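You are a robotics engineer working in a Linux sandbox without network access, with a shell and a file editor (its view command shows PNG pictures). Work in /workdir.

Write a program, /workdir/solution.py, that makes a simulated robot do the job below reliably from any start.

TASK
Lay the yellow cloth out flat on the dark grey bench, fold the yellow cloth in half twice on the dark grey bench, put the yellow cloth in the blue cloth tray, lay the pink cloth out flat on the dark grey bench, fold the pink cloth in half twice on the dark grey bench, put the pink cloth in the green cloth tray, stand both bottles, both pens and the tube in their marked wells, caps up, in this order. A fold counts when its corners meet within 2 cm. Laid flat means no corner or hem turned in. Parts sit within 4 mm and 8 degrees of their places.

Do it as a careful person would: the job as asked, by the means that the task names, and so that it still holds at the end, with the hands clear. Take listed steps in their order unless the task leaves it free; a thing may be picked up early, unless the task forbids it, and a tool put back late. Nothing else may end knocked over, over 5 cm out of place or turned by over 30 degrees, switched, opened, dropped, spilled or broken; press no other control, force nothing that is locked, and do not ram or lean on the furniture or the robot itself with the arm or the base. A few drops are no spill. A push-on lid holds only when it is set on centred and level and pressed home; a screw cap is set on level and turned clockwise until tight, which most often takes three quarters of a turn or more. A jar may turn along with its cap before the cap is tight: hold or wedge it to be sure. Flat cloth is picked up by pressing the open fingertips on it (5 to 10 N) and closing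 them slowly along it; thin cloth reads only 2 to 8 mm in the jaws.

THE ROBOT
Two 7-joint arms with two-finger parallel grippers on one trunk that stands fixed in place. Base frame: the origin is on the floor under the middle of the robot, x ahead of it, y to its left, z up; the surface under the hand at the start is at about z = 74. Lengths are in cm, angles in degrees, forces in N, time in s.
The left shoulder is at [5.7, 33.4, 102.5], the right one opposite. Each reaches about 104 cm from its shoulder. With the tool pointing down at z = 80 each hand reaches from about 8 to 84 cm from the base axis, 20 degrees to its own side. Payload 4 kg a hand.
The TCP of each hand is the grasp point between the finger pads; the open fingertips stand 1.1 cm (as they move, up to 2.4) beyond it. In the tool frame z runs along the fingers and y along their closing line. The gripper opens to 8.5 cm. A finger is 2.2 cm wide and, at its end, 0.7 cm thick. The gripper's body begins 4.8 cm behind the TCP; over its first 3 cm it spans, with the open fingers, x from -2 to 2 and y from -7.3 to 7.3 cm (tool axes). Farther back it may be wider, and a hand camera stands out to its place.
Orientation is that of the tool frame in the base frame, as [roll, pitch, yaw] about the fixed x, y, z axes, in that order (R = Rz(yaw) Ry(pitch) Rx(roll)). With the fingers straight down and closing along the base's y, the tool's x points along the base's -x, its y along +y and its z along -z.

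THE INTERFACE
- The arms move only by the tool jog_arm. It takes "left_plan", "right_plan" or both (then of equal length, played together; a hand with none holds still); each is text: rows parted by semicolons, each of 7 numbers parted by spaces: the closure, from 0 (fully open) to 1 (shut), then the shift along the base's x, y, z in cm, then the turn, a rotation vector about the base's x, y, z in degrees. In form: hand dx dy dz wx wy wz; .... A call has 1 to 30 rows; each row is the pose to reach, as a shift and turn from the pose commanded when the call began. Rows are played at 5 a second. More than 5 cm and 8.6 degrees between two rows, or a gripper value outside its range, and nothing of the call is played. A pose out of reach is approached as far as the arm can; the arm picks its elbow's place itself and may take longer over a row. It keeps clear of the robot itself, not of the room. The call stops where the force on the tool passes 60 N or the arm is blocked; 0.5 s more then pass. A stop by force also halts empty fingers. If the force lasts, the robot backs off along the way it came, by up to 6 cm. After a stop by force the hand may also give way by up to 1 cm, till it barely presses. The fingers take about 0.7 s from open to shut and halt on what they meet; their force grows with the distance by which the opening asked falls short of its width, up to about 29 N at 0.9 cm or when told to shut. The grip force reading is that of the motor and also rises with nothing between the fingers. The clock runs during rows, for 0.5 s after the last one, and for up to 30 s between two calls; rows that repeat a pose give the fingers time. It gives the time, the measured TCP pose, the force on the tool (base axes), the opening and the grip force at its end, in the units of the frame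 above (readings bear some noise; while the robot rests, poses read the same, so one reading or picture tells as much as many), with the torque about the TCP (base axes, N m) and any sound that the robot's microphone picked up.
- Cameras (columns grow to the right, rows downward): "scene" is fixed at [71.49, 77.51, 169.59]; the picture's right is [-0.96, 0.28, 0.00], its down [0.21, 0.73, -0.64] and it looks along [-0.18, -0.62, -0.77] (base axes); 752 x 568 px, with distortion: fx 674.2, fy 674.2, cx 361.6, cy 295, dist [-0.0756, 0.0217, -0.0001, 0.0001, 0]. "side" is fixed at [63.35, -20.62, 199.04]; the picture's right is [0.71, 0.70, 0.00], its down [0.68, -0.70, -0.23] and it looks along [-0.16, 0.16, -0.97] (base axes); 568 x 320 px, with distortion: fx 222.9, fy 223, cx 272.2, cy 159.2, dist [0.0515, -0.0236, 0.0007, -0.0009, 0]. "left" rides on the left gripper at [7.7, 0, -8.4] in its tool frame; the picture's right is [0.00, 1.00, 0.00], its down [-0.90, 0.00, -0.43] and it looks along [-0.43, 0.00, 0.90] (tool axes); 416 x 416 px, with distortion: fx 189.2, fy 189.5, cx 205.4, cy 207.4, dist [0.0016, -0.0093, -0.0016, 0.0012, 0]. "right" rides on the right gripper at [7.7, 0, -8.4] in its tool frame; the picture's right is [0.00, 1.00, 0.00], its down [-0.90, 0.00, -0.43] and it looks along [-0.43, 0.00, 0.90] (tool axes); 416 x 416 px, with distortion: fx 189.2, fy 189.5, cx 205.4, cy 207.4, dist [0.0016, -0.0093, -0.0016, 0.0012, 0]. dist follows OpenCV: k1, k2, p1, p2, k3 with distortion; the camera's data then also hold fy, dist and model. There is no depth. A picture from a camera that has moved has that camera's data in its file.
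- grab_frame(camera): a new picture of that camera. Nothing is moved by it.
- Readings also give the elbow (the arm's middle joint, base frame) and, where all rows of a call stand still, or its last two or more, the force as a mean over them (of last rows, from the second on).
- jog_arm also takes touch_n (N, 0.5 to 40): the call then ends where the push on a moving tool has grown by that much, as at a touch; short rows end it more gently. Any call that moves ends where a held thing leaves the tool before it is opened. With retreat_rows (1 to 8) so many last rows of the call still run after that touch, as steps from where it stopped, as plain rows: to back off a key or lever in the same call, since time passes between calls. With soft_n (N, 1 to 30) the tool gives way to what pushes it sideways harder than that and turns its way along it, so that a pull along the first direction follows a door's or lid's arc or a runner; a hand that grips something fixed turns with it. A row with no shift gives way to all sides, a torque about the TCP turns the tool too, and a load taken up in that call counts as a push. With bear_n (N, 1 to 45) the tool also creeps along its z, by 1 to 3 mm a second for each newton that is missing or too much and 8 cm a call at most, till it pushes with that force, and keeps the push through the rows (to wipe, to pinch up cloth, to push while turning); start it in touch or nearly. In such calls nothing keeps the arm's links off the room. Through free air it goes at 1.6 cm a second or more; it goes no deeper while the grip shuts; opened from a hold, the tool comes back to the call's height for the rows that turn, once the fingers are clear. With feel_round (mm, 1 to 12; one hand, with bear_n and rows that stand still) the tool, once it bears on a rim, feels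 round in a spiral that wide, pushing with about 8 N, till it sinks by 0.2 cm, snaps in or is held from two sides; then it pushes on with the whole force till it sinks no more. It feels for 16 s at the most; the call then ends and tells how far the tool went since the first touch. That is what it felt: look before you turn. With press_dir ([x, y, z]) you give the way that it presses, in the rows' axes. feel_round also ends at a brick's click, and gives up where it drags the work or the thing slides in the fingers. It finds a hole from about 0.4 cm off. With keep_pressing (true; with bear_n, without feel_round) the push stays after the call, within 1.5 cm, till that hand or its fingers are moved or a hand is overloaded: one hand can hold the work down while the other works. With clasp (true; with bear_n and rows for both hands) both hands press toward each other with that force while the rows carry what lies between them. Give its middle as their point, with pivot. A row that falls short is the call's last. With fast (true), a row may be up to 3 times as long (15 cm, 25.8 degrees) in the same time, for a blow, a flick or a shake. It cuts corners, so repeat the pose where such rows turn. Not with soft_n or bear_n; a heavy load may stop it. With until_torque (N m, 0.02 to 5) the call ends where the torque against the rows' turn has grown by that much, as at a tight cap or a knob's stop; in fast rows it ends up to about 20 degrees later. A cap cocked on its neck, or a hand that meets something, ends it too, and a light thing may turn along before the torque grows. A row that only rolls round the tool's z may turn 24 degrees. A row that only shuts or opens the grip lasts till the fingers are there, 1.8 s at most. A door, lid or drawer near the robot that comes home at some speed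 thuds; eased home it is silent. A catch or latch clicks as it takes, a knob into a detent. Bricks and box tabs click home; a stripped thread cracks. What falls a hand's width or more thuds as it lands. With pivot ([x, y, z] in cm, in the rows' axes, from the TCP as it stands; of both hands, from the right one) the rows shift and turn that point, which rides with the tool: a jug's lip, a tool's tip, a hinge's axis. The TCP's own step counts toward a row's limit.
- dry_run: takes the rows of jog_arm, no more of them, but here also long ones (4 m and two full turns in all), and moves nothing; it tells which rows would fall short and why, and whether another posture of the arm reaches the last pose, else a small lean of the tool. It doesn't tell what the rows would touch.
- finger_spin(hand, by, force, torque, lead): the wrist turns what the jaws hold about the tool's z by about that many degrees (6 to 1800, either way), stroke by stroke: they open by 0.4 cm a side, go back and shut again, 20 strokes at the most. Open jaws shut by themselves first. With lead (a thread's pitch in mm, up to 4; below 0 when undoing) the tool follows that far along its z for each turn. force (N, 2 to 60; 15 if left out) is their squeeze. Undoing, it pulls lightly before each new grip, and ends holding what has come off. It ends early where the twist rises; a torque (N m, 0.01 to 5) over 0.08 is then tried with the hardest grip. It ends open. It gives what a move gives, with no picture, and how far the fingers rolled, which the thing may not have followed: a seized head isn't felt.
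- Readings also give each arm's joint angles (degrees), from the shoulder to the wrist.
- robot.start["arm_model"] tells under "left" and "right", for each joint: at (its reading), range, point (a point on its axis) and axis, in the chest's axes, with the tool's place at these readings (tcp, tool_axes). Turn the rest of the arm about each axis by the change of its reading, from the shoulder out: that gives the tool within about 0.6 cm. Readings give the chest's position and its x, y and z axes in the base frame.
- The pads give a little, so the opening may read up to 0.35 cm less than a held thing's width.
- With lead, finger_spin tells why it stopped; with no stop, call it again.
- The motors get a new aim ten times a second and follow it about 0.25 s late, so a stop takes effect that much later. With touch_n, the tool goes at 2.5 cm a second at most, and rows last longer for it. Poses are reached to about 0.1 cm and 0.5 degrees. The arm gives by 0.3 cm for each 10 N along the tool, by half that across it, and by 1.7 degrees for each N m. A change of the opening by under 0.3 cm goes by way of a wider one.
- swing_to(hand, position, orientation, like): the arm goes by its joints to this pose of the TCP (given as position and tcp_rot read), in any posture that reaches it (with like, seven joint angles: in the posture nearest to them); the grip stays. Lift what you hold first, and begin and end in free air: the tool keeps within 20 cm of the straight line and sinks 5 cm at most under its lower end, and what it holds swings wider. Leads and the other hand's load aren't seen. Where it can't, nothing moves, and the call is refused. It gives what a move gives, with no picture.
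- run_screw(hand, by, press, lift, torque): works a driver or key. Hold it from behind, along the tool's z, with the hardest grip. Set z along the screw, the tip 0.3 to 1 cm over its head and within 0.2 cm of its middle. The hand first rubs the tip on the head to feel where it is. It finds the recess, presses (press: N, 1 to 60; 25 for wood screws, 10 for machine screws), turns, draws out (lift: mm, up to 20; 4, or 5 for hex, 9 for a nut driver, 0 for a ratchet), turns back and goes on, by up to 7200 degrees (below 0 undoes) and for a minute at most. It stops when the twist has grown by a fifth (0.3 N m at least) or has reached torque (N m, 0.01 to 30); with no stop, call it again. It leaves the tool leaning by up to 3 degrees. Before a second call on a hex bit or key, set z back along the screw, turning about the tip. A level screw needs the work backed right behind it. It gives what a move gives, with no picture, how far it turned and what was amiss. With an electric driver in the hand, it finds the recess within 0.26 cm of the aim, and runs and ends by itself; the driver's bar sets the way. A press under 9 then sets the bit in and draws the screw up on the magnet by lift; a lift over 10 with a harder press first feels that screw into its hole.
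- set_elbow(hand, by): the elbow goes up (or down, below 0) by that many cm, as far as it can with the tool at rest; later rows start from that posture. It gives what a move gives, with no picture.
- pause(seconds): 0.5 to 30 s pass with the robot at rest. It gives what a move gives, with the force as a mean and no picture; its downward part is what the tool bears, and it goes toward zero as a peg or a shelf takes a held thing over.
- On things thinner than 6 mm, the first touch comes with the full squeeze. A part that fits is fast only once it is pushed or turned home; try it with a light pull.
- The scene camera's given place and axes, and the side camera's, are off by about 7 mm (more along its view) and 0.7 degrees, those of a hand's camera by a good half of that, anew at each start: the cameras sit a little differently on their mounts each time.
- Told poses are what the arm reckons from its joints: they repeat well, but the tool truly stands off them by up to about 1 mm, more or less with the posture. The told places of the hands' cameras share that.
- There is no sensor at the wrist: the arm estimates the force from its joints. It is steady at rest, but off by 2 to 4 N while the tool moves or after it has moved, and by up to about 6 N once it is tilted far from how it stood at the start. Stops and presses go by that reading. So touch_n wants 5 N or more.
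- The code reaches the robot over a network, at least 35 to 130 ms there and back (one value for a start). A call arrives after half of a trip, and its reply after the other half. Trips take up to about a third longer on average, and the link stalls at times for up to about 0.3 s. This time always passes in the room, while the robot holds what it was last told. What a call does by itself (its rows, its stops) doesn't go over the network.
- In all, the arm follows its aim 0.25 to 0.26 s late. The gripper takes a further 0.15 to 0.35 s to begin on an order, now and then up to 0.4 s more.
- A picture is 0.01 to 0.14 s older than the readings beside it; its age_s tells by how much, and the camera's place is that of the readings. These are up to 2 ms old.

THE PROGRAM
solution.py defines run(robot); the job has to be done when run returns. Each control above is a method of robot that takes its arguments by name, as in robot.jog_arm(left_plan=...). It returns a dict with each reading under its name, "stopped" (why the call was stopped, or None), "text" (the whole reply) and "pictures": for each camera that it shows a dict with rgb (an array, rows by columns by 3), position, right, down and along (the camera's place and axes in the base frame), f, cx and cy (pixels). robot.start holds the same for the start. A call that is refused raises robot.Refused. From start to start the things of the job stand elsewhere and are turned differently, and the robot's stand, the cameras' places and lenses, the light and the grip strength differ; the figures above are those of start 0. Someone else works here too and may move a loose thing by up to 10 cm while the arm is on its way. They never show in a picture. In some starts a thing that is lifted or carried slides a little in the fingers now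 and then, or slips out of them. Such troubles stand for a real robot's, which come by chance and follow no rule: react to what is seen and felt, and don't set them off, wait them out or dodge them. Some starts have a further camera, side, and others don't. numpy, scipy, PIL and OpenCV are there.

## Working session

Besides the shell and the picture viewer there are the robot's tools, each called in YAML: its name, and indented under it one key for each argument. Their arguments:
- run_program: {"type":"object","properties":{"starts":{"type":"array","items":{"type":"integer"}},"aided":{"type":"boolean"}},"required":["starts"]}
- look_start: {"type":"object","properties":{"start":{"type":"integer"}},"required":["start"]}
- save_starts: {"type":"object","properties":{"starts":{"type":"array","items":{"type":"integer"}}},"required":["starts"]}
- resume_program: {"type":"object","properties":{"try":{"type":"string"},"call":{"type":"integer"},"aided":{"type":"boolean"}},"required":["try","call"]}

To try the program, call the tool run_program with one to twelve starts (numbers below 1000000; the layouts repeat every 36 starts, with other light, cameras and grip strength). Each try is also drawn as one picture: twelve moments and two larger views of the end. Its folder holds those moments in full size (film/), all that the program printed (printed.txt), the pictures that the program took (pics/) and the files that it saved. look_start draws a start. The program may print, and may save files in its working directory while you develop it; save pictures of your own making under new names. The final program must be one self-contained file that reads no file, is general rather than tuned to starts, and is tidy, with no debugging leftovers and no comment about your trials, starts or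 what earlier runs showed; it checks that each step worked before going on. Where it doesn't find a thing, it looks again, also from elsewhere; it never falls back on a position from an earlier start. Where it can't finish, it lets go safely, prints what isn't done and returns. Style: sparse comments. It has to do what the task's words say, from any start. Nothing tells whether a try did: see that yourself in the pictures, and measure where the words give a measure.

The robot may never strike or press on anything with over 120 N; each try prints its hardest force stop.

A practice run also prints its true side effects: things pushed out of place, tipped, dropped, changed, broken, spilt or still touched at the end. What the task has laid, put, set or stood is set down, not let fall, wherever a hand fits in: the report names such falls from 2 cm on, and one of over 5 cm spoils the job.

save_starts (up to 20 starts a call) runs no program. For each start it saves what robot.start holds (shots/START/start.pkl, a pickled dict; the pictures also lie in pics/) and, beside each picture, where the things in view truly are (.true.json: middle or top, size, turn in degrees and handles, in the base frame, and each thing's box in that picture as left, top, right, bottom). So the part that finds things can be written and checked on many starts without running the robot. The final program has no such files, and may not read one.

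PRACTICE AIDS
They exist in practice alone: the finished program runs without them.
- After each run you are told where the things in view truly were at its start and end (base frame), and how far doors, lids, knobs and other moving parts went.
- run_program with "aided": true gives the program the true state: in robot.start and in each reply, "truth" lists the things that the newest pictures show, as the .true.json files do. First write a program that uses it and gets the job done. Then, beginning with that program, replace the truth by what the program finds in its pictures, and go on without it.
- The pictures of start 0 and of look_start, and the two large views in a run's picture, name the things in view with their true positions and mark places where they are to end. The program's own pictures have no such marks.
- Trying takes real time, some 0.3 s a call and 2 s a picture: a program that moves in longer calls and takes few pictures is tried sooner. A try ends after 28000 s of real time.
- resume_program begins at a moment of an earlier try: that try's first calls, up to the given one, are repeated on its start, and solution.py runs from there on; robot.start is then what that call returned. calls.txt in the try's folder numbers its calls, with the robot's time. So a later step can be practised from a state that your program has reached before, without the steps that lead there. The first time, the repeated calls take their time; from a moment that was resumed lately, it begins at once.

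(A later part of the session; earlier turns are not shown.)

```bash
cd /workdir && cat src/40_cloth.py | head -420
```

```text
# ---------------------------------------------------------------- cloth handling

# Openings of the jaws: for an exact ridge in flat cloth, and for any grip.
NARROW, PINCH = 4.5, 6.0
YAWS = (-12, 258)
HIGH = BENCH + 13
SMOOTH = 0.13
FROM_HEM, FROM_SIDE = 3.9, 1.8
EAR, LEAST_EAR = 1.39, 0.85
PRESS = {"bear_n": 8, "press_dir": [0, 0, -1]}
# The fingertips' way (along, above the bench) while they lay down a cloth that hangs in two halves.
LANDING = [(-23, 15), (-23, 12.3), (-23, 12.3), (-16, 10), (-10, 5.5), (-6, 1.4), (-4, 0.8), (0, 0.8)]
Spot = namedtuple("Spot", "xy closings flat span", defaults=[PINCH])
Ear = namedtuple("Ear", "corner out size")


def tip_length(width):
    return float(np.interp(width, [0, 3.2, 5, 6, JAW], [2.57, 2.5, 2.25, 2.05, 1.2]))


def touching(xy, yaw, lean, width, level=BENCH):
    """The pose whose fingertips just touch the level at xy."""
    angle = math.radians(norm(lean))
    tip = tip_length(width)
    z = level + tip * math.cos(angle) + 1.1 * math.sin(angle)
    return pose(at(xy - tip * math.sin(angle) * unit(lean), z), yaw, lean, closure(width))


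def by_tip(q, xy, height):
    """The pose, shifted so that the middle between its fingertips is at this height over xy."""
    return q.but(p=at(xy, BENCH + height) - tip_length(JAW * (1 - q.grip)) * q.axes[:, 2])


def slanted(xy, height, way, lean, width):
    """The right hand pointing against the way, with the edge of its lower fingertip at this height over xy."""
    q = pose(np.zeros(3), wrap(bearing(way) - 90, -180, 180), -lean * way, closure(width))
    side, angle = width / 2 + 0.7, math.radians(lean)
    return by_tip(q, xy - side * math.cos(angle) * way, height + side * math.sin(angle))


def yaw_range(hand):
    return sorted(SIDE[hand] * y for y in YAWS)


def yaws_for(hand, closing):
    low, high = yaw_range(hand)
    return np.arange(low + (bearing(closing) - 90 - low) % 180, high, 180)


def turned(poses, angle, middle=None):
    """The hands turned as one about their middle, and moved to another."""
    own = np.mean([q.p for q in poses.values()], axis=0)
    spin = Rotation.from_euler("z", angle, degrees=True).as_matrix()
    return {h: q.but(p=(own if middle is None else middle) + spin @ ((q.p - own) * [1, 1, 0]), lean=spin[:2, :2] @ q.lean,
                     yaw=float(np.clip(q.yaw + angle, *yaw_range(h)))) for h, q in poses.items()}


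def line_of(poses):
    return (poses["left"].p - poses["right"].p)[:2]


class Cloths:
    """Flattening and folding in the free part of the bench beside the trays."""

    def __init__(self, rig):
        self.rig = rig
        self.centre, self.near_edge, self.rims = None, None, None
        self.obstacles = np.zeros((0, 4))
        self.random = np.random.default_rng(0)
        self.led, self.best, self.stale = np.zeros(2), 0, 0
        self.doubted = np.zeros(2)
        self.variant = 0  #D

    def observe(self, colour, around=None, level=BENCH + 0.2):
        around = self.centre if around is None else around
        self.colour = colour  #D
        patch = None
        for attempt, shift in enumerate([(0, 0), (0, 0), (20, 0), (0, 20), (0, -24), (22, -24)]):
            middle = patch.middle if patch else around + shift
            yaws = {h: 180 * SIDE[h] if attempt else self.rig.pose(h).yaw for h in HANDS}
            self.rig.travel({h: overlooking(h, middle + [0, 12.5 * SIDE[h]], 33, yaws[h]) for h in HANDS})
            patch = find_patch([self.rig.look(h) for h in HANDS], colour, level)
            if patch: self.report(patch, colour)  #D
            if patch and (patch.whole or attempt >= 2):
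                return patch
        raise Trouble(f"the {colour} cloth was not found")

    def report(self, patch, colour):  #D
        t = self.rig.thing(colour + " cloth")  #D
        c = np.array(t["own_corners"]) if t else np.zeros((4, 3))  #D
        log("SEEN", colour, "area %.0f" % patch.area, "notch", patch.partings[1], np.round(patch.sides, 1), "dent", patch.dent, "whole" if patch.whole else "CUT", "FLAT" if patch.spans(CLOTH, CLOTH, 1.0, 0.7, 3.3) else "", "TRUE", t and t["lies_open"], t and t["top_z"], np.round(np.linalg.norm(c - np.roll(c, -1, 0), axis=1), 1), "at", c.tolist())  #D
        pickle.dump((self.rig.calls, colour, patch.rim, c), open("seen.pkl", "ab"))  #D

    def crowded(self, patch):
        """Whether something other than this cloth shows in the free space."""
        places = MAP_CORNER + CELL * np.moveaxis(np.indices(MAP_SHAPE), 0, -1)
        free = (np.abs(places - self.centre - [0, 1.5]) < [18, 17]).all(-1) & (cv2.dilate(patch.mask, np.ones((21, 21))) == 0)
        for colour in COLOURS.keys() - {patch.colour}:
            shade = blend(patch.views, [v.shade(colour) for v in patch.views], BENCH + 1)[0]
            if (free & (shade > 0.3)).sum() * CELL ** 2 > 4:
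                log("CROWDED", colour, places[free & (shade > 0.3)].mean(0), (free & (shade > 0.3)).sum() * CELL ** 2)  #D
                return True
        return False

    def find_ear(self, patch):
        """Looks at each corner from outside, where a tip that stands up shows too; gives the one that lacks most."""
        ears = []
        sides = np.argsort(patch.quad[:, 1]).reshape(2, 2)
        for pair in zip(*(sorted(side, key=lambda k: patch.quad[k, 0]) for side in sides[::-1])):
            goals = {}
            for h, k in zip(HANDS, pair):
                q = pose(np.zeros(3), 90 * SIDE[h], (0, -25 * SIDE[h]))
                eye = at(patch.quad[k] + 10 * unit(patch.quad[k] - patch.middle), BENCH + 23)
                goals[h] = reaching(h, q.but(p=eye - q.axes @ CAMERA))
            self.rig.travel(goals)
            for h, k in zip(HANDS, pair):
                hems = [unit(patch.quad[j % 4] - patch.quad[k]) for j in (k - 1, k + 1)]
                seen = find_patch([self.rig.look(h)], patch.colour, BENCH + 0.1)
                corner, size = seen and seen.notch(patch.quad[k], hems) or patch.notch(patch.quad[k], hems) or (patch.quad[k], 0)
                ears.append(Ear(corner, -unit(hems[0] + hems[1]), size))
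                t = self.rig.thing(patch.colour + " cloth"); c = np.array(t["own_corners"]) if t else np.zeros((4, 3)); j = np.linalg.norm(c[:, :2] - corner, axis=1).argmin()  #D
                log("CORNER", j, corner, "size", size, "true in", float((corner - c[j, :2]) @ ears[-1].out), "side", float((corner - c[j, :2]) @ across(ears[-1].out)), "z", c[j, 2] - 74.1)  #D
        worst = max(ears, key=lambda ear: ear.size)
        return worst if worst.size > LEAST_EAR else None

    # ---- choosing grips

    def grip_options(self, hand, spot):
        """Ways to put the open fingertips on a spot, with what each costs."""
        options = []
        leans = range(-32, 33, 8) if spot.flat else range(-48, 49, 8)
        for rank, closing in enumerate(spot.closings):
            for yaw, lean in itertools.product(yaws_for(hand, closing), leans):
                q = touching(spot.xy, yaw, lean * across(closing), spot.span)
                if in_reach(hand, q) and in_reach(hand, q.shifted([0, 0, 5])) and gap(q.spheres(), self.obstacles) > 0.7:
                    off = abs(yaw - 146 * SIDE[hand])
                    options.append((0.4 * rank + abs(lean) / 14 + (lean / 30) ** 2 + off / 110 + max(0, off - 100) / 20, q))
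        return sorted(options, key=lambda option: option[0])[:24]

    def pair_plan(self, spots, goal):
        """The cheapest poses for both hands that stay clear of each other, also while their line turns to the goal."""
        turn = wrap(goal - bearing(spots["left"].xy - spots["right"].xy))
        if abs(turn) > 95:
            return math.inf, None

        def moments(plan):
            yield from (turned(plan, part * turn) for part in (0, 0.5, 1))
            yield from ({**plan, h: plan[h].shifted([0, 0, up])} for h in HANDS if not spots[h].flat for up in (5, 11))

        options = [[(cost + abs(q.yaw + turn - np.clip(q.yaw + turn, *yaw_range(h))) / 20, q)
                    for cost, q in self.grip_options(h, spots[h])] for h in HANDS]
        pairs = [(a + b, {"left": p, "right": q}) for (a, p), (b, q) in itertools.product(*options)]
        least, best = math.inf, None
        for cost, plan in sorted(pairs, key=lambda pair: pair[0]):
            if cost < least and min(clearances(plan)) > 0.7:
                hands, arms = np.min([clearances(moment) for moment in moments(plan)], axis=0)
                cost += max(0, 2 - hands) + 0.5 * max(0, 6 - arms)
                if min(hands, arms) > 0.7 and cost < least:
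                    least, best = cost, plan
        return least + abs(turn) / 90, best

    def best_pair(self, candidates):
        """Poses and spots for the cheapest of (cost, spot, spot) that the hands can do."""
        least, best = math.inf, (None, None)
        for cost, a, b in sorted(candidates, key=lambda c: c[0])[:16]:
            for spots in ({"left": a, "right": b}, {"left": b, "right": a}):
                if cost + 0.5 < least:
                    effort, plan = self.pair_plan(spots, 90)
                    if cost + effort / 2 < least:
                        least, best = cost + effort / 2, (plan, spots)
        return best

    @staticmethod
    def fold_spot(patch, xy):
        over = bearing(patch.over_creases(xy))
        return Spot(xy, [heading(over + a) for a in (0, 30, -30, 60, -60, 90)], False)

    @staticmethod
    def hem_spot(patch, xy, inward):
        """A spot for a flat pinch across a hem, if the cloth is smooth there and both fingers are on it."""
        xy = xy + FROM_HEM * inward
        if patch.roughness(xy) < SMOOTH and patch.sample(patch.depth, [xy + 3.3 * inward, xy - 2.8 * inward]).min() > 0.3:
            return Spot(xy, [inward], True, NARROW)
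        return None

    def corner_spot(self, patch, corner, side):
        along = corner.edges[side]
        inward = across(along) * np.sign(across(along) @ corner.edges[1 - side])
        return self.hem_spot(patch, corner.xy + FROM_SIDE * along, inward)

    def hem_grips(self, patch):
        """Pairs of spots at both ends of a whole hem."""
        for a, b in itertools.permutations(patch.corners, 2):
            along = unit(b.xy - a.xy)
            length = norm(b.xy - a.xy)
            if CLOTH - 2.3 < length < CLOTH + 1.5 and a.edges[0] @ along > 0.88 and b.edges[1] @ along < -0.88:
                spots = self.corner_spot(patch, a, 0), self.corner_spot(patch, b, 1)
                if all(spots):
                    yield abs(length - CLOTH) - 3 + 15 * sum(patch.roughness(s.xy) for s in spots), *spots

    def corner_grips(self, patch):
        """Pairs of a spot at a free corner and one far along its hem."""
        for corner, side in itertools.product(patch.corners, (0, 1)):
            turn = np.sign(across(corner.edges[side]) @ corner.edges[1 - side])
            first = self.corner_spot(patch, corner, side)
            points = patch.walk(corner.index, 1 - 2 * side)
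            apart = np.linalg.norm(points - corner.xy, axis=1)
            for distance in np.arange(min(25.5, apart.max() - 0.5), 13, -1.5) if first else ():
                xy = points[np.argmax(apart > distance)]
                inward = turn * across(unit(xy - corner.xy))
                cost = 0.25 * (26 - distance) + 15 * patch.roughness(first.xy) + self.random.uniform(0, 0.5)
                second = distance < corner.runs[side] - 1 and self.hem_spot(patch, xy, inward)
                if second:
                    yield cost + 15 * patch.roughness(second.xy), first, second
                elif patch.sample(patch.depth, xy + 3 * inward) > 1.2:
                    yield cost + 1.9 + 0.4 * max(0, distance - corner.runs[side]), first, self.fold_spot(patch, xy + 3 * inward)

    def heap_grips(self, patch):
        """Pairs of spots on the folds, far apart and to one side of the cloth."""
        ring = MAP_CORNER + CELL * outline(patch.depth > min(2.8, 0.7 * patch.depth.max()))
        spots = [self.fold_spot(patch, xy) for xy in ring[::10]]
        for a, b in itertools.combinations(spots, 2):
            apart = norm(a.xy - b.xy)
            aside = abs((patch.middle - a.xy) @ across(unit(b.xy - a.xy)))
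            if apart > 11.5:
                yield 0.25 * max(0, 20 - apart) - 0.25 * aside + self.random.uniform(0, 1), a, b

    def choose(self, patch):
        """Hems come first; the edge that was held last may be turned under; another line and chance help out of a rut."""
        def weighed(candidates):
            for cost, a, b in candidates:
                ahead = unit((a.xy + b.xy) / 2 - patch.middle) @ self.led
                again = abs(unit(a.xy - b.xy)[1]) * min(self.stale, 2)
                yield cost + max(ahead, 0) + again + self.random.uniform(0, 0.8 * self.stale), a, b

        plan, spots = self.best_pair(weighed([*self.hem_grips(patch), *self.corner_grips(patch)]))
        return (plan, spots) if plan else self.best_pair(weighed(self.heap_grips(patch)))

    def rim_beside(self, x):
        """How far the trays come toward the free space near x."""
        distance = np.abs(self.rims[:, 0] - x)
        return self.rims[distance < distance.min() + 9, 1].max()

    def runway(self, poses, first, goal_x):
        """The clear stretch on which the hands can lean most as they lay a fold down: their ways, its direction, the lean."""
        tips = {h: (q.p + tip_length(0) * q.axes[:, 2])[:2] for h, q in poses.items()}
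        offsets = {h: (tips[h] - tips[OTHER[h]]) / 2 for h in HANDS}
        if first:
            choices = [(np.array([x + 7 * sign, self.centre[1] + 1]), np.array([sign, 0.0])) for x in range(36, 60, 2) for sign in (1, -1)]
        else:
            choices = [(np.array([x, self.rim_beside(x) + 14.5]), np.array([0.0, -1.0])) for x in range(34, 64, 2)]
        best = math.inf, None
        for (end, way), lean in itertools.product(choices, (28, 21, 14, 7, 0)):
            cost = (28 - lean) / 7 + abs(end[0] - 7 * way[0] - goal_x) / 12
            swept = np.array([(*(end + d * way + part * offsets["left"]), BENCH + 1, 0.5) for d in range(-24, 3, 2)
                              for part in np.linspace(-1, 1, 13) * (1 + 2 / norm(offsets["left"]))])
            cost += 10 * max(0, 0.5 - gap(swept, self.obstacles)) + 3 * max(0, self.near_edge + 1 - swept[:, 0].min())
            if cost < best[0]:
                ways = {h: [by_tip(q.but(lean=q.lean - lean * way, grip=1.0), end + offsets[h] + d * way, z) for d, z in LANDING]
                        for h, q in poses.items()}
                cost += max(0, 3 - min(clearances({h: ways[h][i] for h in HANDS})[1] for i in (0, -1)))
                if cost < best[0] and all(in_reach(h, q) and gap(q.spheres(), self.obstacles) > 0.5 for h in HANDS for q in ways[h]):
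                    best = cost, (ways, way, lean)
                    self.chosen = cost, end, way, lean  #D
        if not best[1]:
            raise Trouble("there is no room for a fold")
        log("RUNWAY", *self.chosen)  #D
        return best[1]

    # ---- moves

    def holds(self, hand):
        return self.rig.grip[hand] > 0.9 and self.rig.width(hand) > 0.09

    def hover(self, plan):
        self.rig.travel({h: reaching(h, q.but(p=at(q.p, HIGH))) for h, q in plan.items()})

    def tighten(self, hands):
        weak = [h for h in hands if self.holds(h) and self.rig.now[h + "_grip_force"] < 14]
        if weak:
            self.rig.play({h: [self.rig.pose(h).but(grip=g) for g in (0.948, 1.0, 1.0)] for h in weak})

    def shut(self, hands, rows, **options):
        rig = self.rig
        rig.play({h: [rig.pose(h).but(grip=g) for g in (*np.linspace(rig.grip[h], 0.985, rows + 1)[1:], 0.948, 1.0)] for h in hands}, **options)
        self.tighten(hands)

    def press(self, hands):
        self.rig.play({h: [self.rig.pose(h)] * 6 for h in hands}, **PRESS)

    def pinch(self, plan, doubled=False):
        """Presses the open fingertips on flat cloth and draws them shut; two layers are let free before the last of it."""
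        rig = self.rig
        rig.move({h: [q.shifted([0, 0, 4]), q.shifted([0, 0, 0.8])] for h, q in plan.items()})
        self.press(plan)
        if doubled:
            rig.play({h: [rig.pose(h).but(grip=closure(w)) for w in (*np.linspace(NARROW, 1.3, 9)[1:], 1.3)] for h in plan}, **PRESS)
            rig.play({h: [rig.pose(h).shifted([0, 0, 0.4])] * 2 for h in plan})
            self.shut(plan, 3)
        else:
            self.shut(plan, 8, **PRESS)

    def pluck(self, plan, heights):
        """Takes only the topmost folds, so that no pile is crushed; goes deeper while the fingers stay empty."""
        rig = self.rig
        for height in heights:
            rig.move({h: [rig.pose(h).but(grip=q.grip), q.shifted([0, 0, 6]), q.shifted([0, 0, height])] for h, q in plan.items()})
            self.shut(plan, 4)
            rig.move({h: rig.pose(h).shifted([0, 0, 3.5]) for h in plan}, step=2)
            plan = {h: q for h, q in plan.items() if not self.holds(h)}
            if not plan:
                return
        rig.play({h: [rig.pose(h).but(grip=q.grip)] * 2 for h, q in plan.items()})
        self.pinch(plan)

    def take(self, patch, plan, spots, doubled=False):
        """Grips the spots; tells whether each hand got hold of cloth."""
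        rig = self.rig
        flat = {h: q for h, q in plan.items() if spots[h].flat}
        if flat:
            self.pinch(flat, doubled)
            missed = {h: q.but(grip=min(q.grip, closure(NARROW + 0.7))) for h, q in flat.items() if not self.holds(h)}
            if missed and not doubled:
                rig.move({h: [rig.pose(h).shifted([0, 0, 2.5]), q.shifted([0, 0, 3])] for h, q in missed.items()}, hold=2)
                self.pinch(missed)
        if len(flat) < len(plan) and all(self.holds(h) for h in flat):
            self.pluck({h: q for h, q in plan.items() if h not in flat}, (3.0, 1.9, 0.9)[patch.area > 290:])
        return all(self.holds(h) for h in plan)

    def carry(self, ways, step=3.0, **options):
        """Moves hands that hold the cloth; tells whether they all still do."""
        stopped = self.rig.move({h: [reaching(h, q) for q in way] for h, way in ways.items()}, step=step, **options)
        return not stopped and all(self.holds(h) for h in ways)

    def rise(self, hands):
        poses = {h: self.rig.pose(h) for h in hands}
        self.rig.withdraw({h: reaching(h, q.but(p=at(q.p, max(HIGH, q.p[2])))) for h, q in poses.items()}, step=4)

    def let_go(self, hands):
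        """Lays down what the hands hold, along a slope toward the middle of the free space; opens them and rises."""
        rig = self.rig
        held = [rig.pose(h).p for h in hands if self.holds(h)]
        if held and held[0][2] > BENCH + 8:
            drop = held[0][2] - BENCH - 6.5
            slope = [np.sign(self.centre[0] - held[0][0]) * min(drop, 24), 0, -drop]
            rig.move({h: reaching(h, rig.pose(h).shifted(slope)) for h in hands}, step=3)
        rig.play({h: [rig.pose(h).but(grip=closure(3))] * 3 for h in hands})
        self.rise(hands)

    def free_hands(self):
        holding = [h for h in HANDS if self.holds(h)]
        if holding:
            self.let_go(holding)
        self.rise(HANDS)

    def spread(self, way):
        """Sets the fingertips down and opens the leading ones along the cloth, which draws the pinched ridge flat."""
        def opened(q, width):
            return q.but(p=q.p + at(width / 2 * way, tip_length(width) - tip_length(0) - 0.25), grip=closure(width))

        self.press(HANDS)
        widths = [*np.linspace(0, PINCH, 9)[1:], PINCH, PINCH]
        self.rig.play({h: [opened(self.rig.pose(h), width) for width in widths] for h in HANDS})

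    def draw(self, way):
        """Takes the open hands on to the hem and draws the cloth along by it, which pulls out the last pleat."""
        rig = self.rig
        steps = [(0, 2.5, closure(PINCH)), (1.2, 3.5, closure(1.5)), (2.4, 3.5, 1.0), (2.4, 1.3, 1.0)]
        rig.withdraw({h: [rig.pose(h).shifted(at(d * way, z)).but(grip=grip) for d, z, grip in steps] for h in HANDS}, step=1)
        self.slide(HANDS, 7 * way)

    def slide(self, hands, shift):
        """Presses the shut fingertips on the cloth, moves it along the bench and leaves it."""
        rig = self.rig
        self.press(hands)
        rig.move({h: rig.pose(h).shifted(at(shift, 0)) for h in hands}, step=1, **PRESS)
        rig.withdraw({h: reaching(h, rig.pose(h).but(p=at(rig.pose(h).p, BENCH + 9), grip=0.85)) for h in hands}, step=4)

    def release(self, hands, way, lean):
        """Opens the upper fingers off a fold that has been laid down, and draws the lower ones out from under it."""
        rig = self.rig
        angle = math.radians(max(lean, 28))
        off, back = at(-way * math.cos(angle), math.sin(angle)), at(way * math.sin(angle), math.cos(angle))
        rig.play({h: [rig.pose(h).shifted(w * (0.35 * off + 0.1 * UP)).but(grip=closure(w)) for w in (1, 2, 3, 3)] for h in hands})
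        rig.withdraw({h: [reaching(h, rig.pose(h).shifted(4 * back + up * UP)) for up in (0, 6)] for h in hands}, step=2)

    def trail(self, hand, patch, places, start, end):
        """Lifts the cloth by one hand, at the first of the places that suits, and lays it down from start to end."""
        spots = [self.fold_spot(patch, xy) for xy in places]
        choices = [(cost + 0.4 * rank, q, spot) for rank, spot in enumerate(spots) for cost, q in self.grip_options(hand, spot)[:1]]
        if not choices:
            raise Trouble(f"the {patch.colour} cloth is out of reach")
        _, q, spot = min(choices, key=lambda choice: choice[0])
        self.rig.travel({OTHER[hand]: resting(OTHER[hand])})
        self.hover({hand: q})
        self.led, self.best = np.zeros(2), 0
        if self.take(patch, {hand: q}, {hand: spot}):
            q = self.rig.pose(hand)
            way = [q.but(p=at(q.p, BENCH + 14))]
            way += [q.but(p=at(xy, BENCH + z), lean=(0, 0)) for xy, z in ((q.p, 34), (start, 34), (end, 6.5))]
            self.carry({hand: way}, step=3.5)
        self.let_go([hand])

    def inner_places(self, patch):
        inner = MAP_CORNER + CELL * np.argwhere(patch.depth > 0.75 * patch.depth.max())
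        return [inner.mean(0), *self.random.choice(inner, 5)]

    def hang(self, bulk, start, goal):
        """Peels the cloth off the bench and takes both hands to start, their line turned to the goal."""
        poses = {h: self.rig.pose(h) for h in HANDS}
        turn = wrap(goal - bearing(line_of(poses)))
        middle = (poses["left"].p + poses["right"].p)[:2] / 2
        peeled = at(middle + 0.8 * bulk, BENCH + 14)
        stages = [turned(poses, 0, peeled)]
        for part in np.linspace(0, 1, 2 + int(abs(turn) / 25))[1:]:
            stages.append(turned(poses, part * turn, at(peeled + part * (start - peeled), peeled[2] + part ** 0.5 * (start[2] - peeled[2]))))
        return stages[-1] if self.carry({h: [stage[h] for stage in stages] for h in HANDS}, step=3.5) else None
```

```bash
cd /workdir && sed -n 420,620p src/40_cloth.py
```

```text
    def lay(self, patch, spots, flip):
        """Hangs the cloth between both hands, draws it taut and lays it down along x; flipped, its other face comes up."""
        rig = self.rig
        line = line_of({h: rig.pose(h) for h in HANDS})
        bulk = float((patch.middle - rig.pose("left").p[:2]) @ across(unit(line)))
        way = np.array([1.0 if (bulk > 0) != flip else -1.0, 0.0])
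        by_hem = all(spot.flat for spot in spots.values())
        whole_hem = by_hem and norm(line) > CLOTH - 6
        centre = self.centre - [4 * (by_hem and way[0] < 0), 0]
        # The lower edge meets the bench at a low angle, so that it trails and is not turned under.
        path = [(-25, 29.5), (-25, 26), (-25, 26), (-17, 23.3), (-1, 6), (2, 6)] if by_hem else [(-21, 32), (5, 6.5), (11, 6.5)]
        path += [(7, 5)] * (flip and by_hem)
        poses = self.hang(bulk * across(unit(line)), at(centre + path[0][0] * way, BENCH + path[0][1]), 90)
        self.led = way * (6 if flip or not by_hem else 1 if whole_hem else 3)
        if not poses:
            return
        room = max((CLOTH - 2 if whole_hem else 34) - norm(line), 1)
        rig.move({h: rig.pose(h).shifted([0, SIDE[h] * room / 2, 0]) for h in HANDS}, step=0.5, touch_n=5)
        half = min(norm(line_of({h: rig.pose(h) for h in HANDS})) / 2 - 0.25, 15.5)
        log("LAY whole", whole_hem, "way", way[0], "span", norm(line), "taut", 2 * half + 0.5, "flip", flip)  #D
        ways = {h: [poses[h].but(p=at(centre + d * way + [0, SIDE[h] * half], BENCH + z)) for d, z in path] for h in HANDS}
        with_care = by_hem and not flip and all(abs(heading(poses[h].yaw)[1]) > 0.9 for h in HANDS)
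        for h in HANDS if with_care else ():
            ways[h][-1] = ways[h][-1].but(lean=(0, 0 if half > 10.5 else poses[h].lean[1]))
            ways[h].append(ways[h][-1].shifted(at(-2.5 * way, -3.0)))
        if self.carry(ways, step=4.3 if by_hem else 3.5) and with_care:
            self.spread(way)
            self.draw(way)

    def spy(self, what):  #D
        self.rig.call("grab_frame", camera="scene")  #D
        t = self.rig.thing(self.colour + " cloth")  #D
        log("SPY", what, t and t["top_z"], t and t["own_corners"])  #D

    def unmoved(self, patch, views):
        """Whether the views show the cloth where it was; a doubt that a second overview has cleared is not raised again."""
        shade, seen = blend(views, [v.shade(patch.colour) for v in views], patch.level)
        near = seen & (cv2.dilate(patch.mask, np.ones((41, 41))) > 0)
        wrong = cv2.erode((near & ((shade > 0) != (patch.mask > 0))).astype(np.uint8), np.ones((7, 7)))
        log("UNMOVED", wrong.sum() * CELL ** 2)  #D
        if wrong.sum() * CELL ** 2 < 6 or norm(patch.middle - self.doubted) < 0.4:
            return True
        self.doubted = patch.middle
        return False

    def to_middle(self, patch, view, spot):
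        """The shift along its closing line that takes the spot halfway between the hems; a pleat is at the end that led."""
        closing, steps = spot.closings[0], np.arange(-15.5, 15.5, 0.05)
        strip = [[at(spot.xy + d * closing + aside * across(closing), patch.level - 0.1) for aside in (-0.4, 0, 0.4)] for d in steps]
        shade, seen = view.read(view.shade(patch.colour), np.array(strip))
        inside = steps[shade.mean(1) > 0]
        if not seen.all() or len(inside) < 2 or abs(np.ptp(inside) - CLOTH) > 1.5:
            return np.zeros(2)
        pleat = max(0, CLOTH - np.ptp(inside)) * unit(self.led) @ closing
        log("MIDDLE", view.hand, inside[0], inside[-1], "pleat", float(pleat))  #D
        return (inside[0] + inside[-1] + pleat) / 2 * closing

    # ---- steps

    def smooth(self, patch, flip=False):
        """Lays the cloth down anew by the best two spots; when that has long brought no gain, it is shaken up."""
        self.best, self.stale = max(self.best, patch.area), 0 if patch.area > self.best + 25 else self.stale + 1
        stuck = self.stale > 4
        if patch.area < 560:
            self.led = 6 * unit(self.led)
        plan, spots = self.choose(patch) if patch.area > 600 or not stuck else (None, None)
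        log("ROUND", "stale", self.stale, plan and [(np.round(spots[h].xy, 1).tolist(), spots[h].flat) for h in HANDS])  #D
        if not plan:
            return self.fetch(patch)
        self.hover(plan)
        if self.take(patch, plan, spots):
            self.lay(patch, spots, flip or stuck)
        if flip or stuck:
            self.best = 0
        if any(self.rig.grip[h] > 0.9 for h in HANDS):
            self.let_go(HANDS)

    def fetch(self, patch):
        """Draws the cloth through the middle of the free space by one end, which also undoes its folds."""
        hand = "left" if patch.middle[1] > max(0, self.centre[1] - 8) else "right"
        ring = MAP_CORNER + CELL * outline(patch.depth > min(2.5, 0.7 * patch.depth.max()))
        ends = [ring[np.argmax(ring @ heading(angle))] for angle in self.random.permutation([45, 135, 225, 315])]
        self.trail(hand, patch, ends + self.inner_places(patch), self.centre + [16, -6 * SIDE[hand]], self.centre + [-8, 6 * SIDE[hand]])

    def turn_out(self, ear):
        """Clamps a tip that curls up, bends it the other way and lays it down; tells whether there was one to clamp."""
        rig, out = self.rig, ear.out
        hinge = ear.corner - max(EAR, ear.size - 0.3) * out
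        first = "left" if ear.corner[1] > self.centre[1] else "right"

        def tip(yaw, s, height, lean=0, width=0.0):
            return by_tip(pose(np.zeros(3), yaw, -lean * out, closure(width)), hinge + (s + width / 2) * out, height)

        choices = [(hand, yaw, bent, back) for back in (50, 35, 20) for bent in ((-11, 8, 55), (-13, 6.5, 35))
                   for hand in (first, OTHER[first]) for yaw in sorted(yaws_for(hand, out), key=lambda yaw: abs(abs(yaw) - 146))]
        for hand, yaw, bent, back in choices:
            way = [tip(yaw, *step) for step in [(-1.5, 3.5), (-8, 8, 25), bent, bent, (-6, 7, 0.8 * back), (-1, 3.5, 0.9 * back), (0.6, 1.2, back)]]
            if all(in_reach(hand, q) and gap(q.spheres(), self.obstacles) > 0.3 for q in way) and rig.can_follow(hand, way):
                break
        else:
            return False
        log("EAR", ear.corner, ear.size, hand, yaw, bent, back)  #D
        rig.travel({OTHER[hand]: resting(OTHER[hand]).shifted([0, 8 * SIDE[OTHER[hand]], 0])})
        self.hover({hand: tip(yaw, -3, 6, width=3.5)})
        rig.move({hand: [tip(yaw, -3, height, width=3.5) for height in (3, 0.35, 0.35)]}, step=3)
        rig.move({hand: tip(yaw, 0.1, 0.35, width=3.5)}, step=0.7, hold=1)
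        self.spy("swept"); rig.call("grab_frame", camera=hand)  #D
        rig.play({hand: [tip(yaw, 0.1, 0.35, width=width) for width in (2.8, 2.1, 1.4, 0.8, 0.4)]})
        self.shut([hand], 1)
        caught = self.holds(hand)
        log("CAUGHT", caught, rig.width(hand))  #D
        if caught:
            rig.move({hand: way}, step=2)
        here = rig.pose(hand).but(grip=closure(1.5))
        rig.play({hand: [here.shifted([0, 0, 0.6])] * 3})
        rig.withdraw({hand: [here.shifted(at(1.5 * out, 2.1)), here.shifted(at(1.5 * out, 8))]}, step=2)
        return caught

    def fold(self, patch, first, goal_x):
        """Lifts the cloth along a middle line and lays the two hanging halves down together."""
        rig = self.rig
        lines = [(patch.middles[k], patch.middles[k + 2]) for k in (0, 1)]
        a, b = min(lines, key=lambda line: abs(unit(line[1] - line[0])[0]) if first else norm(line[1] - line[0]))
        along = unit(b - a)
        inset, goal = (FROM_SIDE, 90) if first else ((norm(b - a) - 10.4) / 2, 180)
        self.variant += not first  #D
        span = 0 if first else self.variant % 2  #D
        ends = [Spot(xy, [across(along)], True, NARROW) for xy in (a + inset * along, b - inset * along)]
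        choices = [(*self.pair_plan(spots, goal), spots) for spots in (dict(zip(HANDS, ends)), dict(zip(HANDS, ends[::-1])))]
        _, plan, spots = min(choices, key=lambda choice: choice[0])
        log("FOLD", first, "variant", span, plan and [(np.round(q.p, 1).tolist(), round(q.yaw), np.round(q.lean).tolist()) for q in plan.values()])  #D
        if not plan:
            return self.fetch(patch)
        self.hover(plan)
        views = {h: rig.look(h) for h in HANDS}
        if not self.unmoved(patch, list(views.values())):
            return
        shifts = {h: self.to_middle(patch, views[h], spots[h]) for h in HANDS}
        shifts = shifts if first else dict.fromkeys(HANDS, sum(shifts.values()) / 2)
        if self.take(patch, {h: q.shifted(at(shifts[h], 0)) for h, q in plan.items()}, spots, span):
            poses = self.hang(np.zeros(2), at((a + b) / 2, BENCH + 17), goal)
            if poses:
                ways, way, lean = self.runway(poses, first, goal_x)
                self.carry({h: ways[h][:1] for h in HANDS}, step=2.5, hold=2); self.spy("hanging")  #D
                if self.carry(ways, step=2.5):
                    self.spy("laid")  #D
                    self.release(HANDS, way, lean)
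        self.led = np.zeros(2)
        if any(rig.grip[h] > 0.9 for h in HANDS):
            self.let_go(HANDS)

    def put_in(self, patch, tray):
        """Clamps the last fold with one finger under it and draws the cloth over the rim; False if that fold is crumpled."""
        rig, hand = self.rig, "right"
        k = int(np.argmin(patch.middles[:, 1]))
        nose, out = patch.middles[k], unit(patch.middles[k] - patch.middles[k - 2])
        way = min((unit(edge) for edge in tray - np.roll(tray, 1, 0)), key=lambda edge: edge[1])
        lacking = max(self.rim_beside(nose[0]) + 11.3, tray[:, 1].max() + 3) - nose[1]
        log("NOSE", nose, out, "lacking", float(lacking))  #D
        rig.travel({"left": resting("left")})
        if lacking > 0:
            q = reaching(hand, by_tip(pose(np.zeros(3), -180, grip=1.0), patch.middles[k - 2] + 3 * out, 1.6))
            self.hover({hand: q})
            rig.move({hand: q})
            self.slide([hand], np.array([0, lacking + 1.5]))
            return True

        def at_nose(s, height, width):
            return reaching(hand, slanted(nose + s * out, height, out, 54, width))

        self.hover({hand: at_nose(1.2, 0.15, 3.2)})
        if not self.unmoved(patch, [rig.look(hand)]):
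            return True
        rig.move({hand: at_nose(1.2, 0.15, 3.2)}, step=2.5, hold=1)
        rig.move({hand: at_nose(-0.7, 0.15, 3.2)}, step=0.5, hold=1)
        rig.call("grab_frame", camera=hand)  #D
        rig.play({hand: [at_nose(*step) for step in ((-0.7, 0.2, 2.4), (-0.8, 0.3, 1.7), (-1.0, 0.3, 1.2), (-1.2, 0.3, 0.8), (-1.3, 0.3, 0.6))]})
        if rig.width(hand) > 0.95:
            self.release([hand], out, 54)
            return False
        self.shut([hand], 1)
        path = [(-13, 4.2, 54), (-7, 4.2, 54), (0, 3.0, 45), (4.5, 1.3, 40), (6.2, 1.3, 40)]
        ways = [at_nose(1, 3.0, 0.6)] + [slanted(tray.mean(0) + d * way, height, way, lean, 0.6) for d, height, lean in path]
        if self.holds(hand) and self.carry({hand: [q.but(grip=1.0) for q in ways]}, step=1.5):
            self.spy("in")  #D
            self.release([hand], way, 40)
        else:
            self.let_go([hand])
        return True

    def closeups(self, patch):  #D
        rig = self.rig  #D
        end = patch.middles[np.argmax(patch.middles[:, 1])]  #D
        q = pose(np.zeros(3), 90, (0, -38))  #D
        rig.travel({"left": reaching("left", q.but(p=at(end + [0, 17], BENCH + 14) - q.axes @ CAMERA)), "right": resting("right")})  #D
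        rig.look("left")  #D
        rig.travel({"left": reaching("left", pose(at(patch.middle + [0, 9], BENCH + 13), 90, (0, 10)))})  #D
        rig.look("left"); log("CLOSEUPS")  #D
```

```bash
cd /workdir && cat src/20_view.py src/30_shape.py
```

```text
# ---------------------------------------------------------------- pictures

CAMERA = np.array([7.7, 0.0, -8.4])
CLEAR_ROWS = 232
MAP_CORNER, MAP_SHAPE, CELL = np.array([12.0, -66.0]), (470, 660), 0.2
# Hue range and least saturation, once the bench is made neutral grey.
COLOURS = {
    "yellow": (41, 60, 0.42), "pink": (-26, -2, 0.24), "red": (-4, 14, 0.42), "orange": (26, 46, 0.34),
    "green": (105, 165, 0.2), "blue": (205, 232, 0.3),
}


class View:
    """A hand camera's picture, with the camera's mounting error taken out."""

    def __init__(self, picture, hand, mount, usual_grey=None):
        self.picture, self.hand, self.usual_grey = picture, hand, usual_grey
        self.rgb = picture["rgb"]
        self.focal = np.array([picture["f"], picture.get("fy", picture["f"])])
        self.middle = np.array([picture["cx"], picture["cy"]])
        self.dist = np.array(picture.get("dist", np.zeros(5)), float)
        self.shades = {}
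        self.remount(mount)

    def remount(self, mount):
        told = np.array([self.picture[k] for k in ("right", "down", "along")], float).T
        self.place = np.array(self.picture["position"], float) + told @ mount[:3]
        self.axes = told @ Rotation.from_rotvec(mount[3:], degrees=True).as_matrix()

    def project(self, points):
        d = (np.asarray(points, float) - self.place) @ self.axes
        x, y = (d[..., i] / np.maximum(d[..., 2], 1e-3) for i in (0, 1))
        k1, k2, p1, p2, _ = self.dist
        r = np.minimum(x * x + y * y, 3.0)
        gain = 1 + k1 * r + k2 * r * r
        u = x * gain + 2 * p1 * x * y + p2 * (r + 2 * x * x)
        v = y * gain + p1 * (r + 2 * y * y) + 2 * p2 * x * y
        return np.stack([u, v], -1) * self.focal + self.middle

    def rays(self, pixels):
        plain = ((np.asarray(pixels, float).reshape(-1, 2) - self.middle) / self.focal)[:, None]
        xy = cv2.undistortPoints(plain, np.eye(3), self.dist)[:, 0]
        return np.column_stack([xy, np.ones(len(xy))]) @ self.axes.T

    def on_level(self, pixels, z):
        rays = self.rays(pixels)
        return (self.place + rays * ((z - self.place[2]) / rays[:, 2:]))[:, :2]

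    def read(self, image, points):
        """The image at a grid of points in space, and which of them it shows."""
        uv = self.project(points).astype(np.float32)
        seen = (uv.min(-1) > 2) & (uv[..., 0] < image.shape[1] - 3) & (uv[..., 1] < CLEAR_ROWS)
        return cv2.remap(image, uv[..., 0], uv[..., 1], cv2.INTER_LINEAR), seen

    def from_above(self, image, z):
        """The image as a map of the level z (rows along x, columns along y), and where it shows that level."""
        points = MAP_CORNER + CELL * np.moveaxis(np.indices(MAP_SHAPE), 0, -1)
        return self.read(image, np.dstack([points, np.full(MAP_SHAPE, z)]))

    @cached_property
    def clear(self):
        """The pixels that the open fingers don't cover."""
        rows, columns = np.indices(self.rgb.shape[:2])
        return (rows < CLEAR_ROWS) | ((rows < 315) & (np.abs(columns - self.middle[0]) < 22))

    @cached_property
    def smoothed(self):
        return cv2.GaussianBlur(self.rgb.astype(np.float32), (0, 0), 0.6)

    @cached_property
    def grey(self):
        """The bench's colour in this picture."""
        pixels = np.argwhere(np.ones((CLEAR_ROWS // 4, self.rgb.shape[1] // 4))) * 4
        places, samples = self.on_level(pixels[:, ::-1], BENCH), self.smoothed[pixels[:, 0], pixels[:, 1]]
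        if self.usual_grey is None:
            dull = np.ptp(samples, axis=1) < 0.33 * samples.max(1)
        else:
            tints = samples / self.usual_grey
            dull = (np.ptp(tints, axis=1) < 0.18 * tints.max(1)) & (tints.max(1) < 1.5)
            if dull.sum() < 300:
                return self.usual_grey
        central = dull & (np.abs(places - [58, 0]) < [26, 38]).all(1)
        samples = samples[central if central.sum() > 300 else dull]
        low, high = np.percentile(samples.sum(1), [20, 50])
        return samples[(samples.sum(1) >= low) & (samples.sum(1) <= high)].mean(0)

    @cached_property
    def hsv(self):
        """Hue, saturation and brightness, with the bench as neutral grey of brightness 1."""
        return cv2.cvtColor(self.smoothed / self.grey, cv2.COLOR_RGB2HSV)

    def shade(self, colour):
        """From 1 where a pixel has the colour to -1 where it has not."""
        if colour not in self.shades:
            hue, saturation, light = np.moveaxis(self.hsv, -1, 0)
            if colour == "white":
                fit = np.minimum((light - 1.55) / 0.3, (0.3 - saturation) / 0.1)
            elif colour == "black":
                fit = np.minimum((0.72 - light) / 0.15, (0.45 - saturation) / 0.1)
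            else:
                low, high, least = COLOURS[colour]
                inside = (high - low) / 2 - np.abs(wrap(hue - (low + high) / 2))
                fit = np.minimum(np.minimum(inside / 2, (saturation - least) / 0.12), (light - 0.3) / 0.1)
            self.shades[colour] = np.clip(fit, -1, 1).astype(np.float32)
        return self.shades[colour]


def blend(views, images, z):
    """Mean map of the level z over the views that show each place; -1 where none does."""
    maps = [view.from_above(image, z) for view, image in zip(views, images)]
    count = sum(seen.astype(np.float32) for _, seen in maps)
    return np.where(count > 0, sum(image * seen for image, seen in maps) / np.maximum(count, 1), -1), count > 0


def blobs(mask):
    """The mask's connected pieces, largest first."""
    count, labels, stats, _ = cv2.connectedComponentsWithStats(mask.astype(np.uint8))
    return (labels == i for i in sorted(range(1, count), key=lambda i: -stats[i, cv2.CC_STAT_AREA]))


def outline(mask):
    contours = cv2.findContours(mask.astype(np.uint8), cv2.RETR_EXTERNAL, cv2.CHAIN_APPROX_NONE)[0]
    return max(contours, key=len)[:, 0, ::-1]


def calibrate(views):
    """The camera's offset from its told place that makes the rays to like marks in the views meet."""
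    z = BENCH + 1
    maps = []
    for view in views:
        light = np.log(view.rgb.astype(np.float32).mean(2) + 10)
        light, seen = view.from_above(light, z)
        detail = cv2.GaussianBlur(light, (0, 0), 1) - cv2.GaussianBlur(light, (0, 0), 12)
        maps.append((np.clip(128 + 110 * detail, 0, 255).astype(np.uint8), cv2.erode(seen.astype(np.uint8), np.ones((21, 21)))))
    pairs = []
    for i, j in itertools.permutations(range(len(views)), 2):
        (first, seen_first), (second, seen_second) = maps[i], maps[j]
        marks = cv2.goodFeaturesToTrack(first, 120, 0.03, 6, mask=seen_first & seen_second, blockSize=7)
        if marks is None:
            continue
        there, found, misfit = cv2.calcOpticalFlowPyrLK(first, second, marks, None, winSize=(13, 13), maxLevel=2)
        back = cv2.calcOpticalFlowPyrLK(second, first, there, None, winSize=(13, 13), maxLevel=2)[0]
        good = (found[:, 0] == 1) & (np.linalg.norm(back - marks, axis=-1)[:, 0] < 0.4) & (misfit[:, 0] < 12)
        if good.any():
            places = [np.column_stack([MAP_CORNER + CELL * m[good, 0, ::-1], np.full(good.sum(), z)]) for m in (marks, there)]
            pairs.append((views[i], views[i].project(places[0]), views[j], views[j].project(places[1])))

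    def misses(mount):
        for view in views:
            view.remount(mount)
        gaps = [mount / 0.25 * 0.05]
        for first, pixels, second, others in pairs:
            rays, base = first.rays(pixels), second.place - first.place
            normal = np.cross(rays, base)
            other = second.rays(others)
            gap = np.sum(normal * other, 1) / np.linalg.norm(normal, axis=1) / np.linalg.norm(other, axis=1)
            gaps.append(gap * (second.place[2] - z))
        return np.concatenate(gaps)

    mount = np.zeros(6)
    for scale in (0.3, 0.1, 0.05):
        mount = least_squares(misses, mount, loss="cauchy", f_scale=scale).x
    for view in views:
        view.remount(mount)
    left = misses(mount)  #D
    log("mount", mount, "marks", len(left), "median gap", float(np.median(np.abs(left))))  #D
    return mount



# ---------------------------------------------------------------- cloth outlines

CLOTH = 27.5
HALF = CLOTH / 2
Corner = namedtuple("Corner", "xy index edges runs")


class Patch:
    """A cloth's outline and creases, as it lies on the bench."""

    def __init__(self, views, colour, z, mask, seen):
        self.views, self.colour, self.level = views, colour, z
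        cells = outline(mask)
        self.mask = cv2.fillPoly(np.zeros(MAP_SHAPE, np.uint8), [cells[:, ::-1].copy()], 1)
        self.rim = MAP_CORNER + CELL * cells
        self.area = float(self.mask.sum()) * CELL ** 2
        self.middle = MAP_CORNER + CELL * np.argwhere(self.mask).mean(0)
        self.whole = not (cv2.dilate(self.mask, np.ones((5, 5))) > seen).any()
        self.depth = CELL * cv2.distanceTransform(self.mask, cv2.DIST_L2, 5)
        self.slopes, count = np.zeros((2, *MAP_SHAPE)), np.zeros(MAP_SHAPE)
        for view in views:
            light, shown = view.from_above(np.log(view.hsv[..., 2] + 0.05), z)
            shown = cv2.erode((shown & (view.from_above(view.shade(colour), z)[0] > 0)).astype(np.uint8), np.ones((7, 7)))
            self.slopes += np.array(np.gradient(cv2.GaussianBlur(light, (0, 0), 1.5))) / CELL * shown
            count += shown
        self.slopes /= np.maximum(count, 1)

    @staticmethod
    def sample(image, points):
        cells = np.clip(np.round((np.asarray(points) - MAP_CORNER) / CELL).astype(int), 0, np.array(MAP_SHAPE) - 1)
        return image[..., cells[..., 0], cells[..., 1]]

    def slopes_round(self, xy, radius):
        offsets = np.argwhere(np.ones((21, 21))) / 10 - 1
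        return self.sample(self.slopes, xy + radius * offsets[np.hypot(*offsets.T) <= 1])

    def roughness(self, xy, radius=3.2):
        return float(np.percentile(np.hypot(*self.slopes_round(xy, radius)), 90))

    def over_creases(self, xy):
        """The direction that crosses the creases round a place."""
        slopes = self.slopes_round(xy, 3.5)
        return np.linalg.eigh(slopes @ slopes.T)[1][:, 1]

    def walk(self, index, way):
        """Rim points from one on, in one direction."""
        return self.rim[(index + way * np.arange(len(self.rim) // 2)) % len(self.rim)]

    @cached_property
    def corners(self):
        """The square corners of the rim, each with the directions and lengths of its two straight edges."""
        ahead, behind = np.roll(self.rim, -12, 0) - self.rim, np.roll(self.rim, 12, 0) - self.rim
        bend = np.sum(ahead * behind, 1) / np.linalg.norm(ahead, axis=1).clip(0.1) / np.linalg.norm(behind, axis=1).clip(0.1)
        convex = self.sample(self.mask, self.rim + (ahead + behind) / 3) > 0
        found = []
        for i in np.flatnonzero(convex & (bend > -0.5) & (bend == np.max([np.roll(bend, k) for k in range(-10, 11)], axis=0))):
            lines, runs = [], []
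            for way in (1, -1):
                points = self.walk(i, way)
                near = points[5:30].astype(np.float32)
                along = cv2.fitLine(near, cv2.DIST_L2, 0, 0.01, 0.01)[:2, 0].astype(float)
                lines.append((along * np.sign(along @ (near[-1] - near[0])), near.mean(0)))
                ends = range(10, len(points), 2)
                stray = (np.abs((points[:n] - points[0]) @ across(unit(points[n] - points[0]))).max() for n in ends)
                last = next((n for n, s in zip(ends, stray) if s > 0.55 + 0.02 * n * CELL), ends[-1])
                runs.append(norm(points[last - 4] - points[0]))
            edges = [along for along, _ in lines]
            if abs(edges[0] @ edges[1]) < 0.3 and min(runs) > 3.5:
                xy = np.linalg.solve([across(e) for e in edges], [across(e) @ on for e, on in lines])
                if norm(xy - self.rim[i]) < 1.0 and all(norm(xy - c.xy) > 2 for c in found):
                    found.append(Corner(xy, int(i), edges, runs))
        for k, xy in enumerate(self.quad if self.dent < 0.9 else ()):  # a tip that is turned in hides its corner
            i = int(np.argmin(np.linalg.norm(self.rim - xy, axis=1)))
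            hems = sorted((self.quad[j % 4] - xy for j in (k - 1, k + 1)), key=lambda hem: -unit(hem) @ (self.walk(i, 1)[30] - xy))
            if norm(self.rim[i] - xy) < 2.4 and abs(unit(hems[0]) @ unit(hems[1])) < 0.15 and all(norm(xy - c.xy) > 3 for c in found):
                found.append(Corner(xy, i, [unit(hem) for hem in hems], [norm(hem) for hem in hems]))
        return found

    @cached_property
    def quad(self):
        """Corners of the four straight lines that fit the rim best."""
        box = cv2.boxPoints(cv2.minAreaRect(self.rim.astype(np.float32))).astype(float)
        for _ in range(2):
            lines = []
            for a, b in zip(box, np.roll(box, -1, 0)):
                along, normal = unit(b - a), across(unit(b - a))
                t, off = (self.rim - a) @ along, (self.rim - a) @ normal
                near = self.rim[(t > 2) & (t < norm(b - a) - 2) & (np.abs(off) < 2.5)]
                if len(near) > 10:
                    fit = cv2.fitLine(near.astype(np.float32), cv2.DIST_L1, 0, 0.01, 0.01)[:, 0].astype(float)
                    normal, a = across(fit[:2]), fit[2:]
                lines.append((normal, normal @ a))
            pairs = [(lines[k - 1], lines[k]) for k in range(4)]
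            if min(abs(across(p[0]) @ q[0]) for p, q in pairs) < 0.7:
                break
            box = np.array([np.linalg.solve([p[0], q[0]], [p[1], q[1]]) for p, q in pairs])
        return box

    @cached_property
    def sides(self):
        return np.linalg.norm(np.roll(self.quad, -1, 0) - self.quad, axis=1)

    @cached_property
    def middles(self):
        return (self.quad + np.roll(self.quad, -1, 0)) / 2

    @cached_property
    def partings(self):
        """How far the rim and its four straight lines part at most: along the sides, and at the corners too."""
        border = np.concatenate([np.linspace(a, b, 100) for a, b in zip(self.quad, np.roll(self.quad, -1, 0))])
        apart = np.linalg.norm(border[:, None] - self.rim, axis=-1)
        gaps = np.concatenate([apart.min(1), apart.min(0)])
        from_corner = np.linalg.norm(np.concatenate([border, self.rim])[:, None] - self.quad, axis=-1).min(1)
        return float(gaps[from_corner > 3.5].max(initial=0)), float(gaps.max())

    @property
    def dent(self):
        return self.partings[0]

    def spans(self, length, width, slack, dent, notch):
        """Whether the outline is a neat rectangle of this size."""
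        sides = np.roll(self.sides, int(self.sides[::2].sum() < self.sides[1::2].sum()))
        return self.whole and np.abs(sides - [length, width] * 2).max() < slack and self.dent < dent and self.partings[1] < notch

    def notch(self, corner, hems):
        """Where the two hems near a corner would meet, and how far the cloth falls short of that place."""
        normals, offsets = [across(hem) for hem in hems], []
        for hem, normal in zip(hems, normals):
            along, off = (self.rim - corner) @ hem, (self.rim - corner) @ normal
            near = off[(along > 3) & (along < 8) & (np.abs(off) < 1.5)]
            if len(near) < 10:
                return None
            offsets.append(np.median(near))
        meeting = corner + np.linalg.solve(normals, offsets)
        return meeting, float(((self.rim - meeting) @ unit(hems[0] + hems[1])).min())


def find_patch(views, colour, z):
    shade, seen = blend(views, [v.shade(colour) for v in views], z)
    mask = cv2.morphologyEx((shade > 0).astype(np.uint8), cv2.MORPH_CLOSE, np.ones((3, 3)))
    mask = next(blobs(cv2.morphologyEx(mask, cv2.MORPH_OPEN, np.ones((2, 2)), anchor=(0, 0)) & mask), None)
    return Patch(views, colour, z, mask, seen) if mask is not None and mask.sum() * CELL ** 2 > 60 else None
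```

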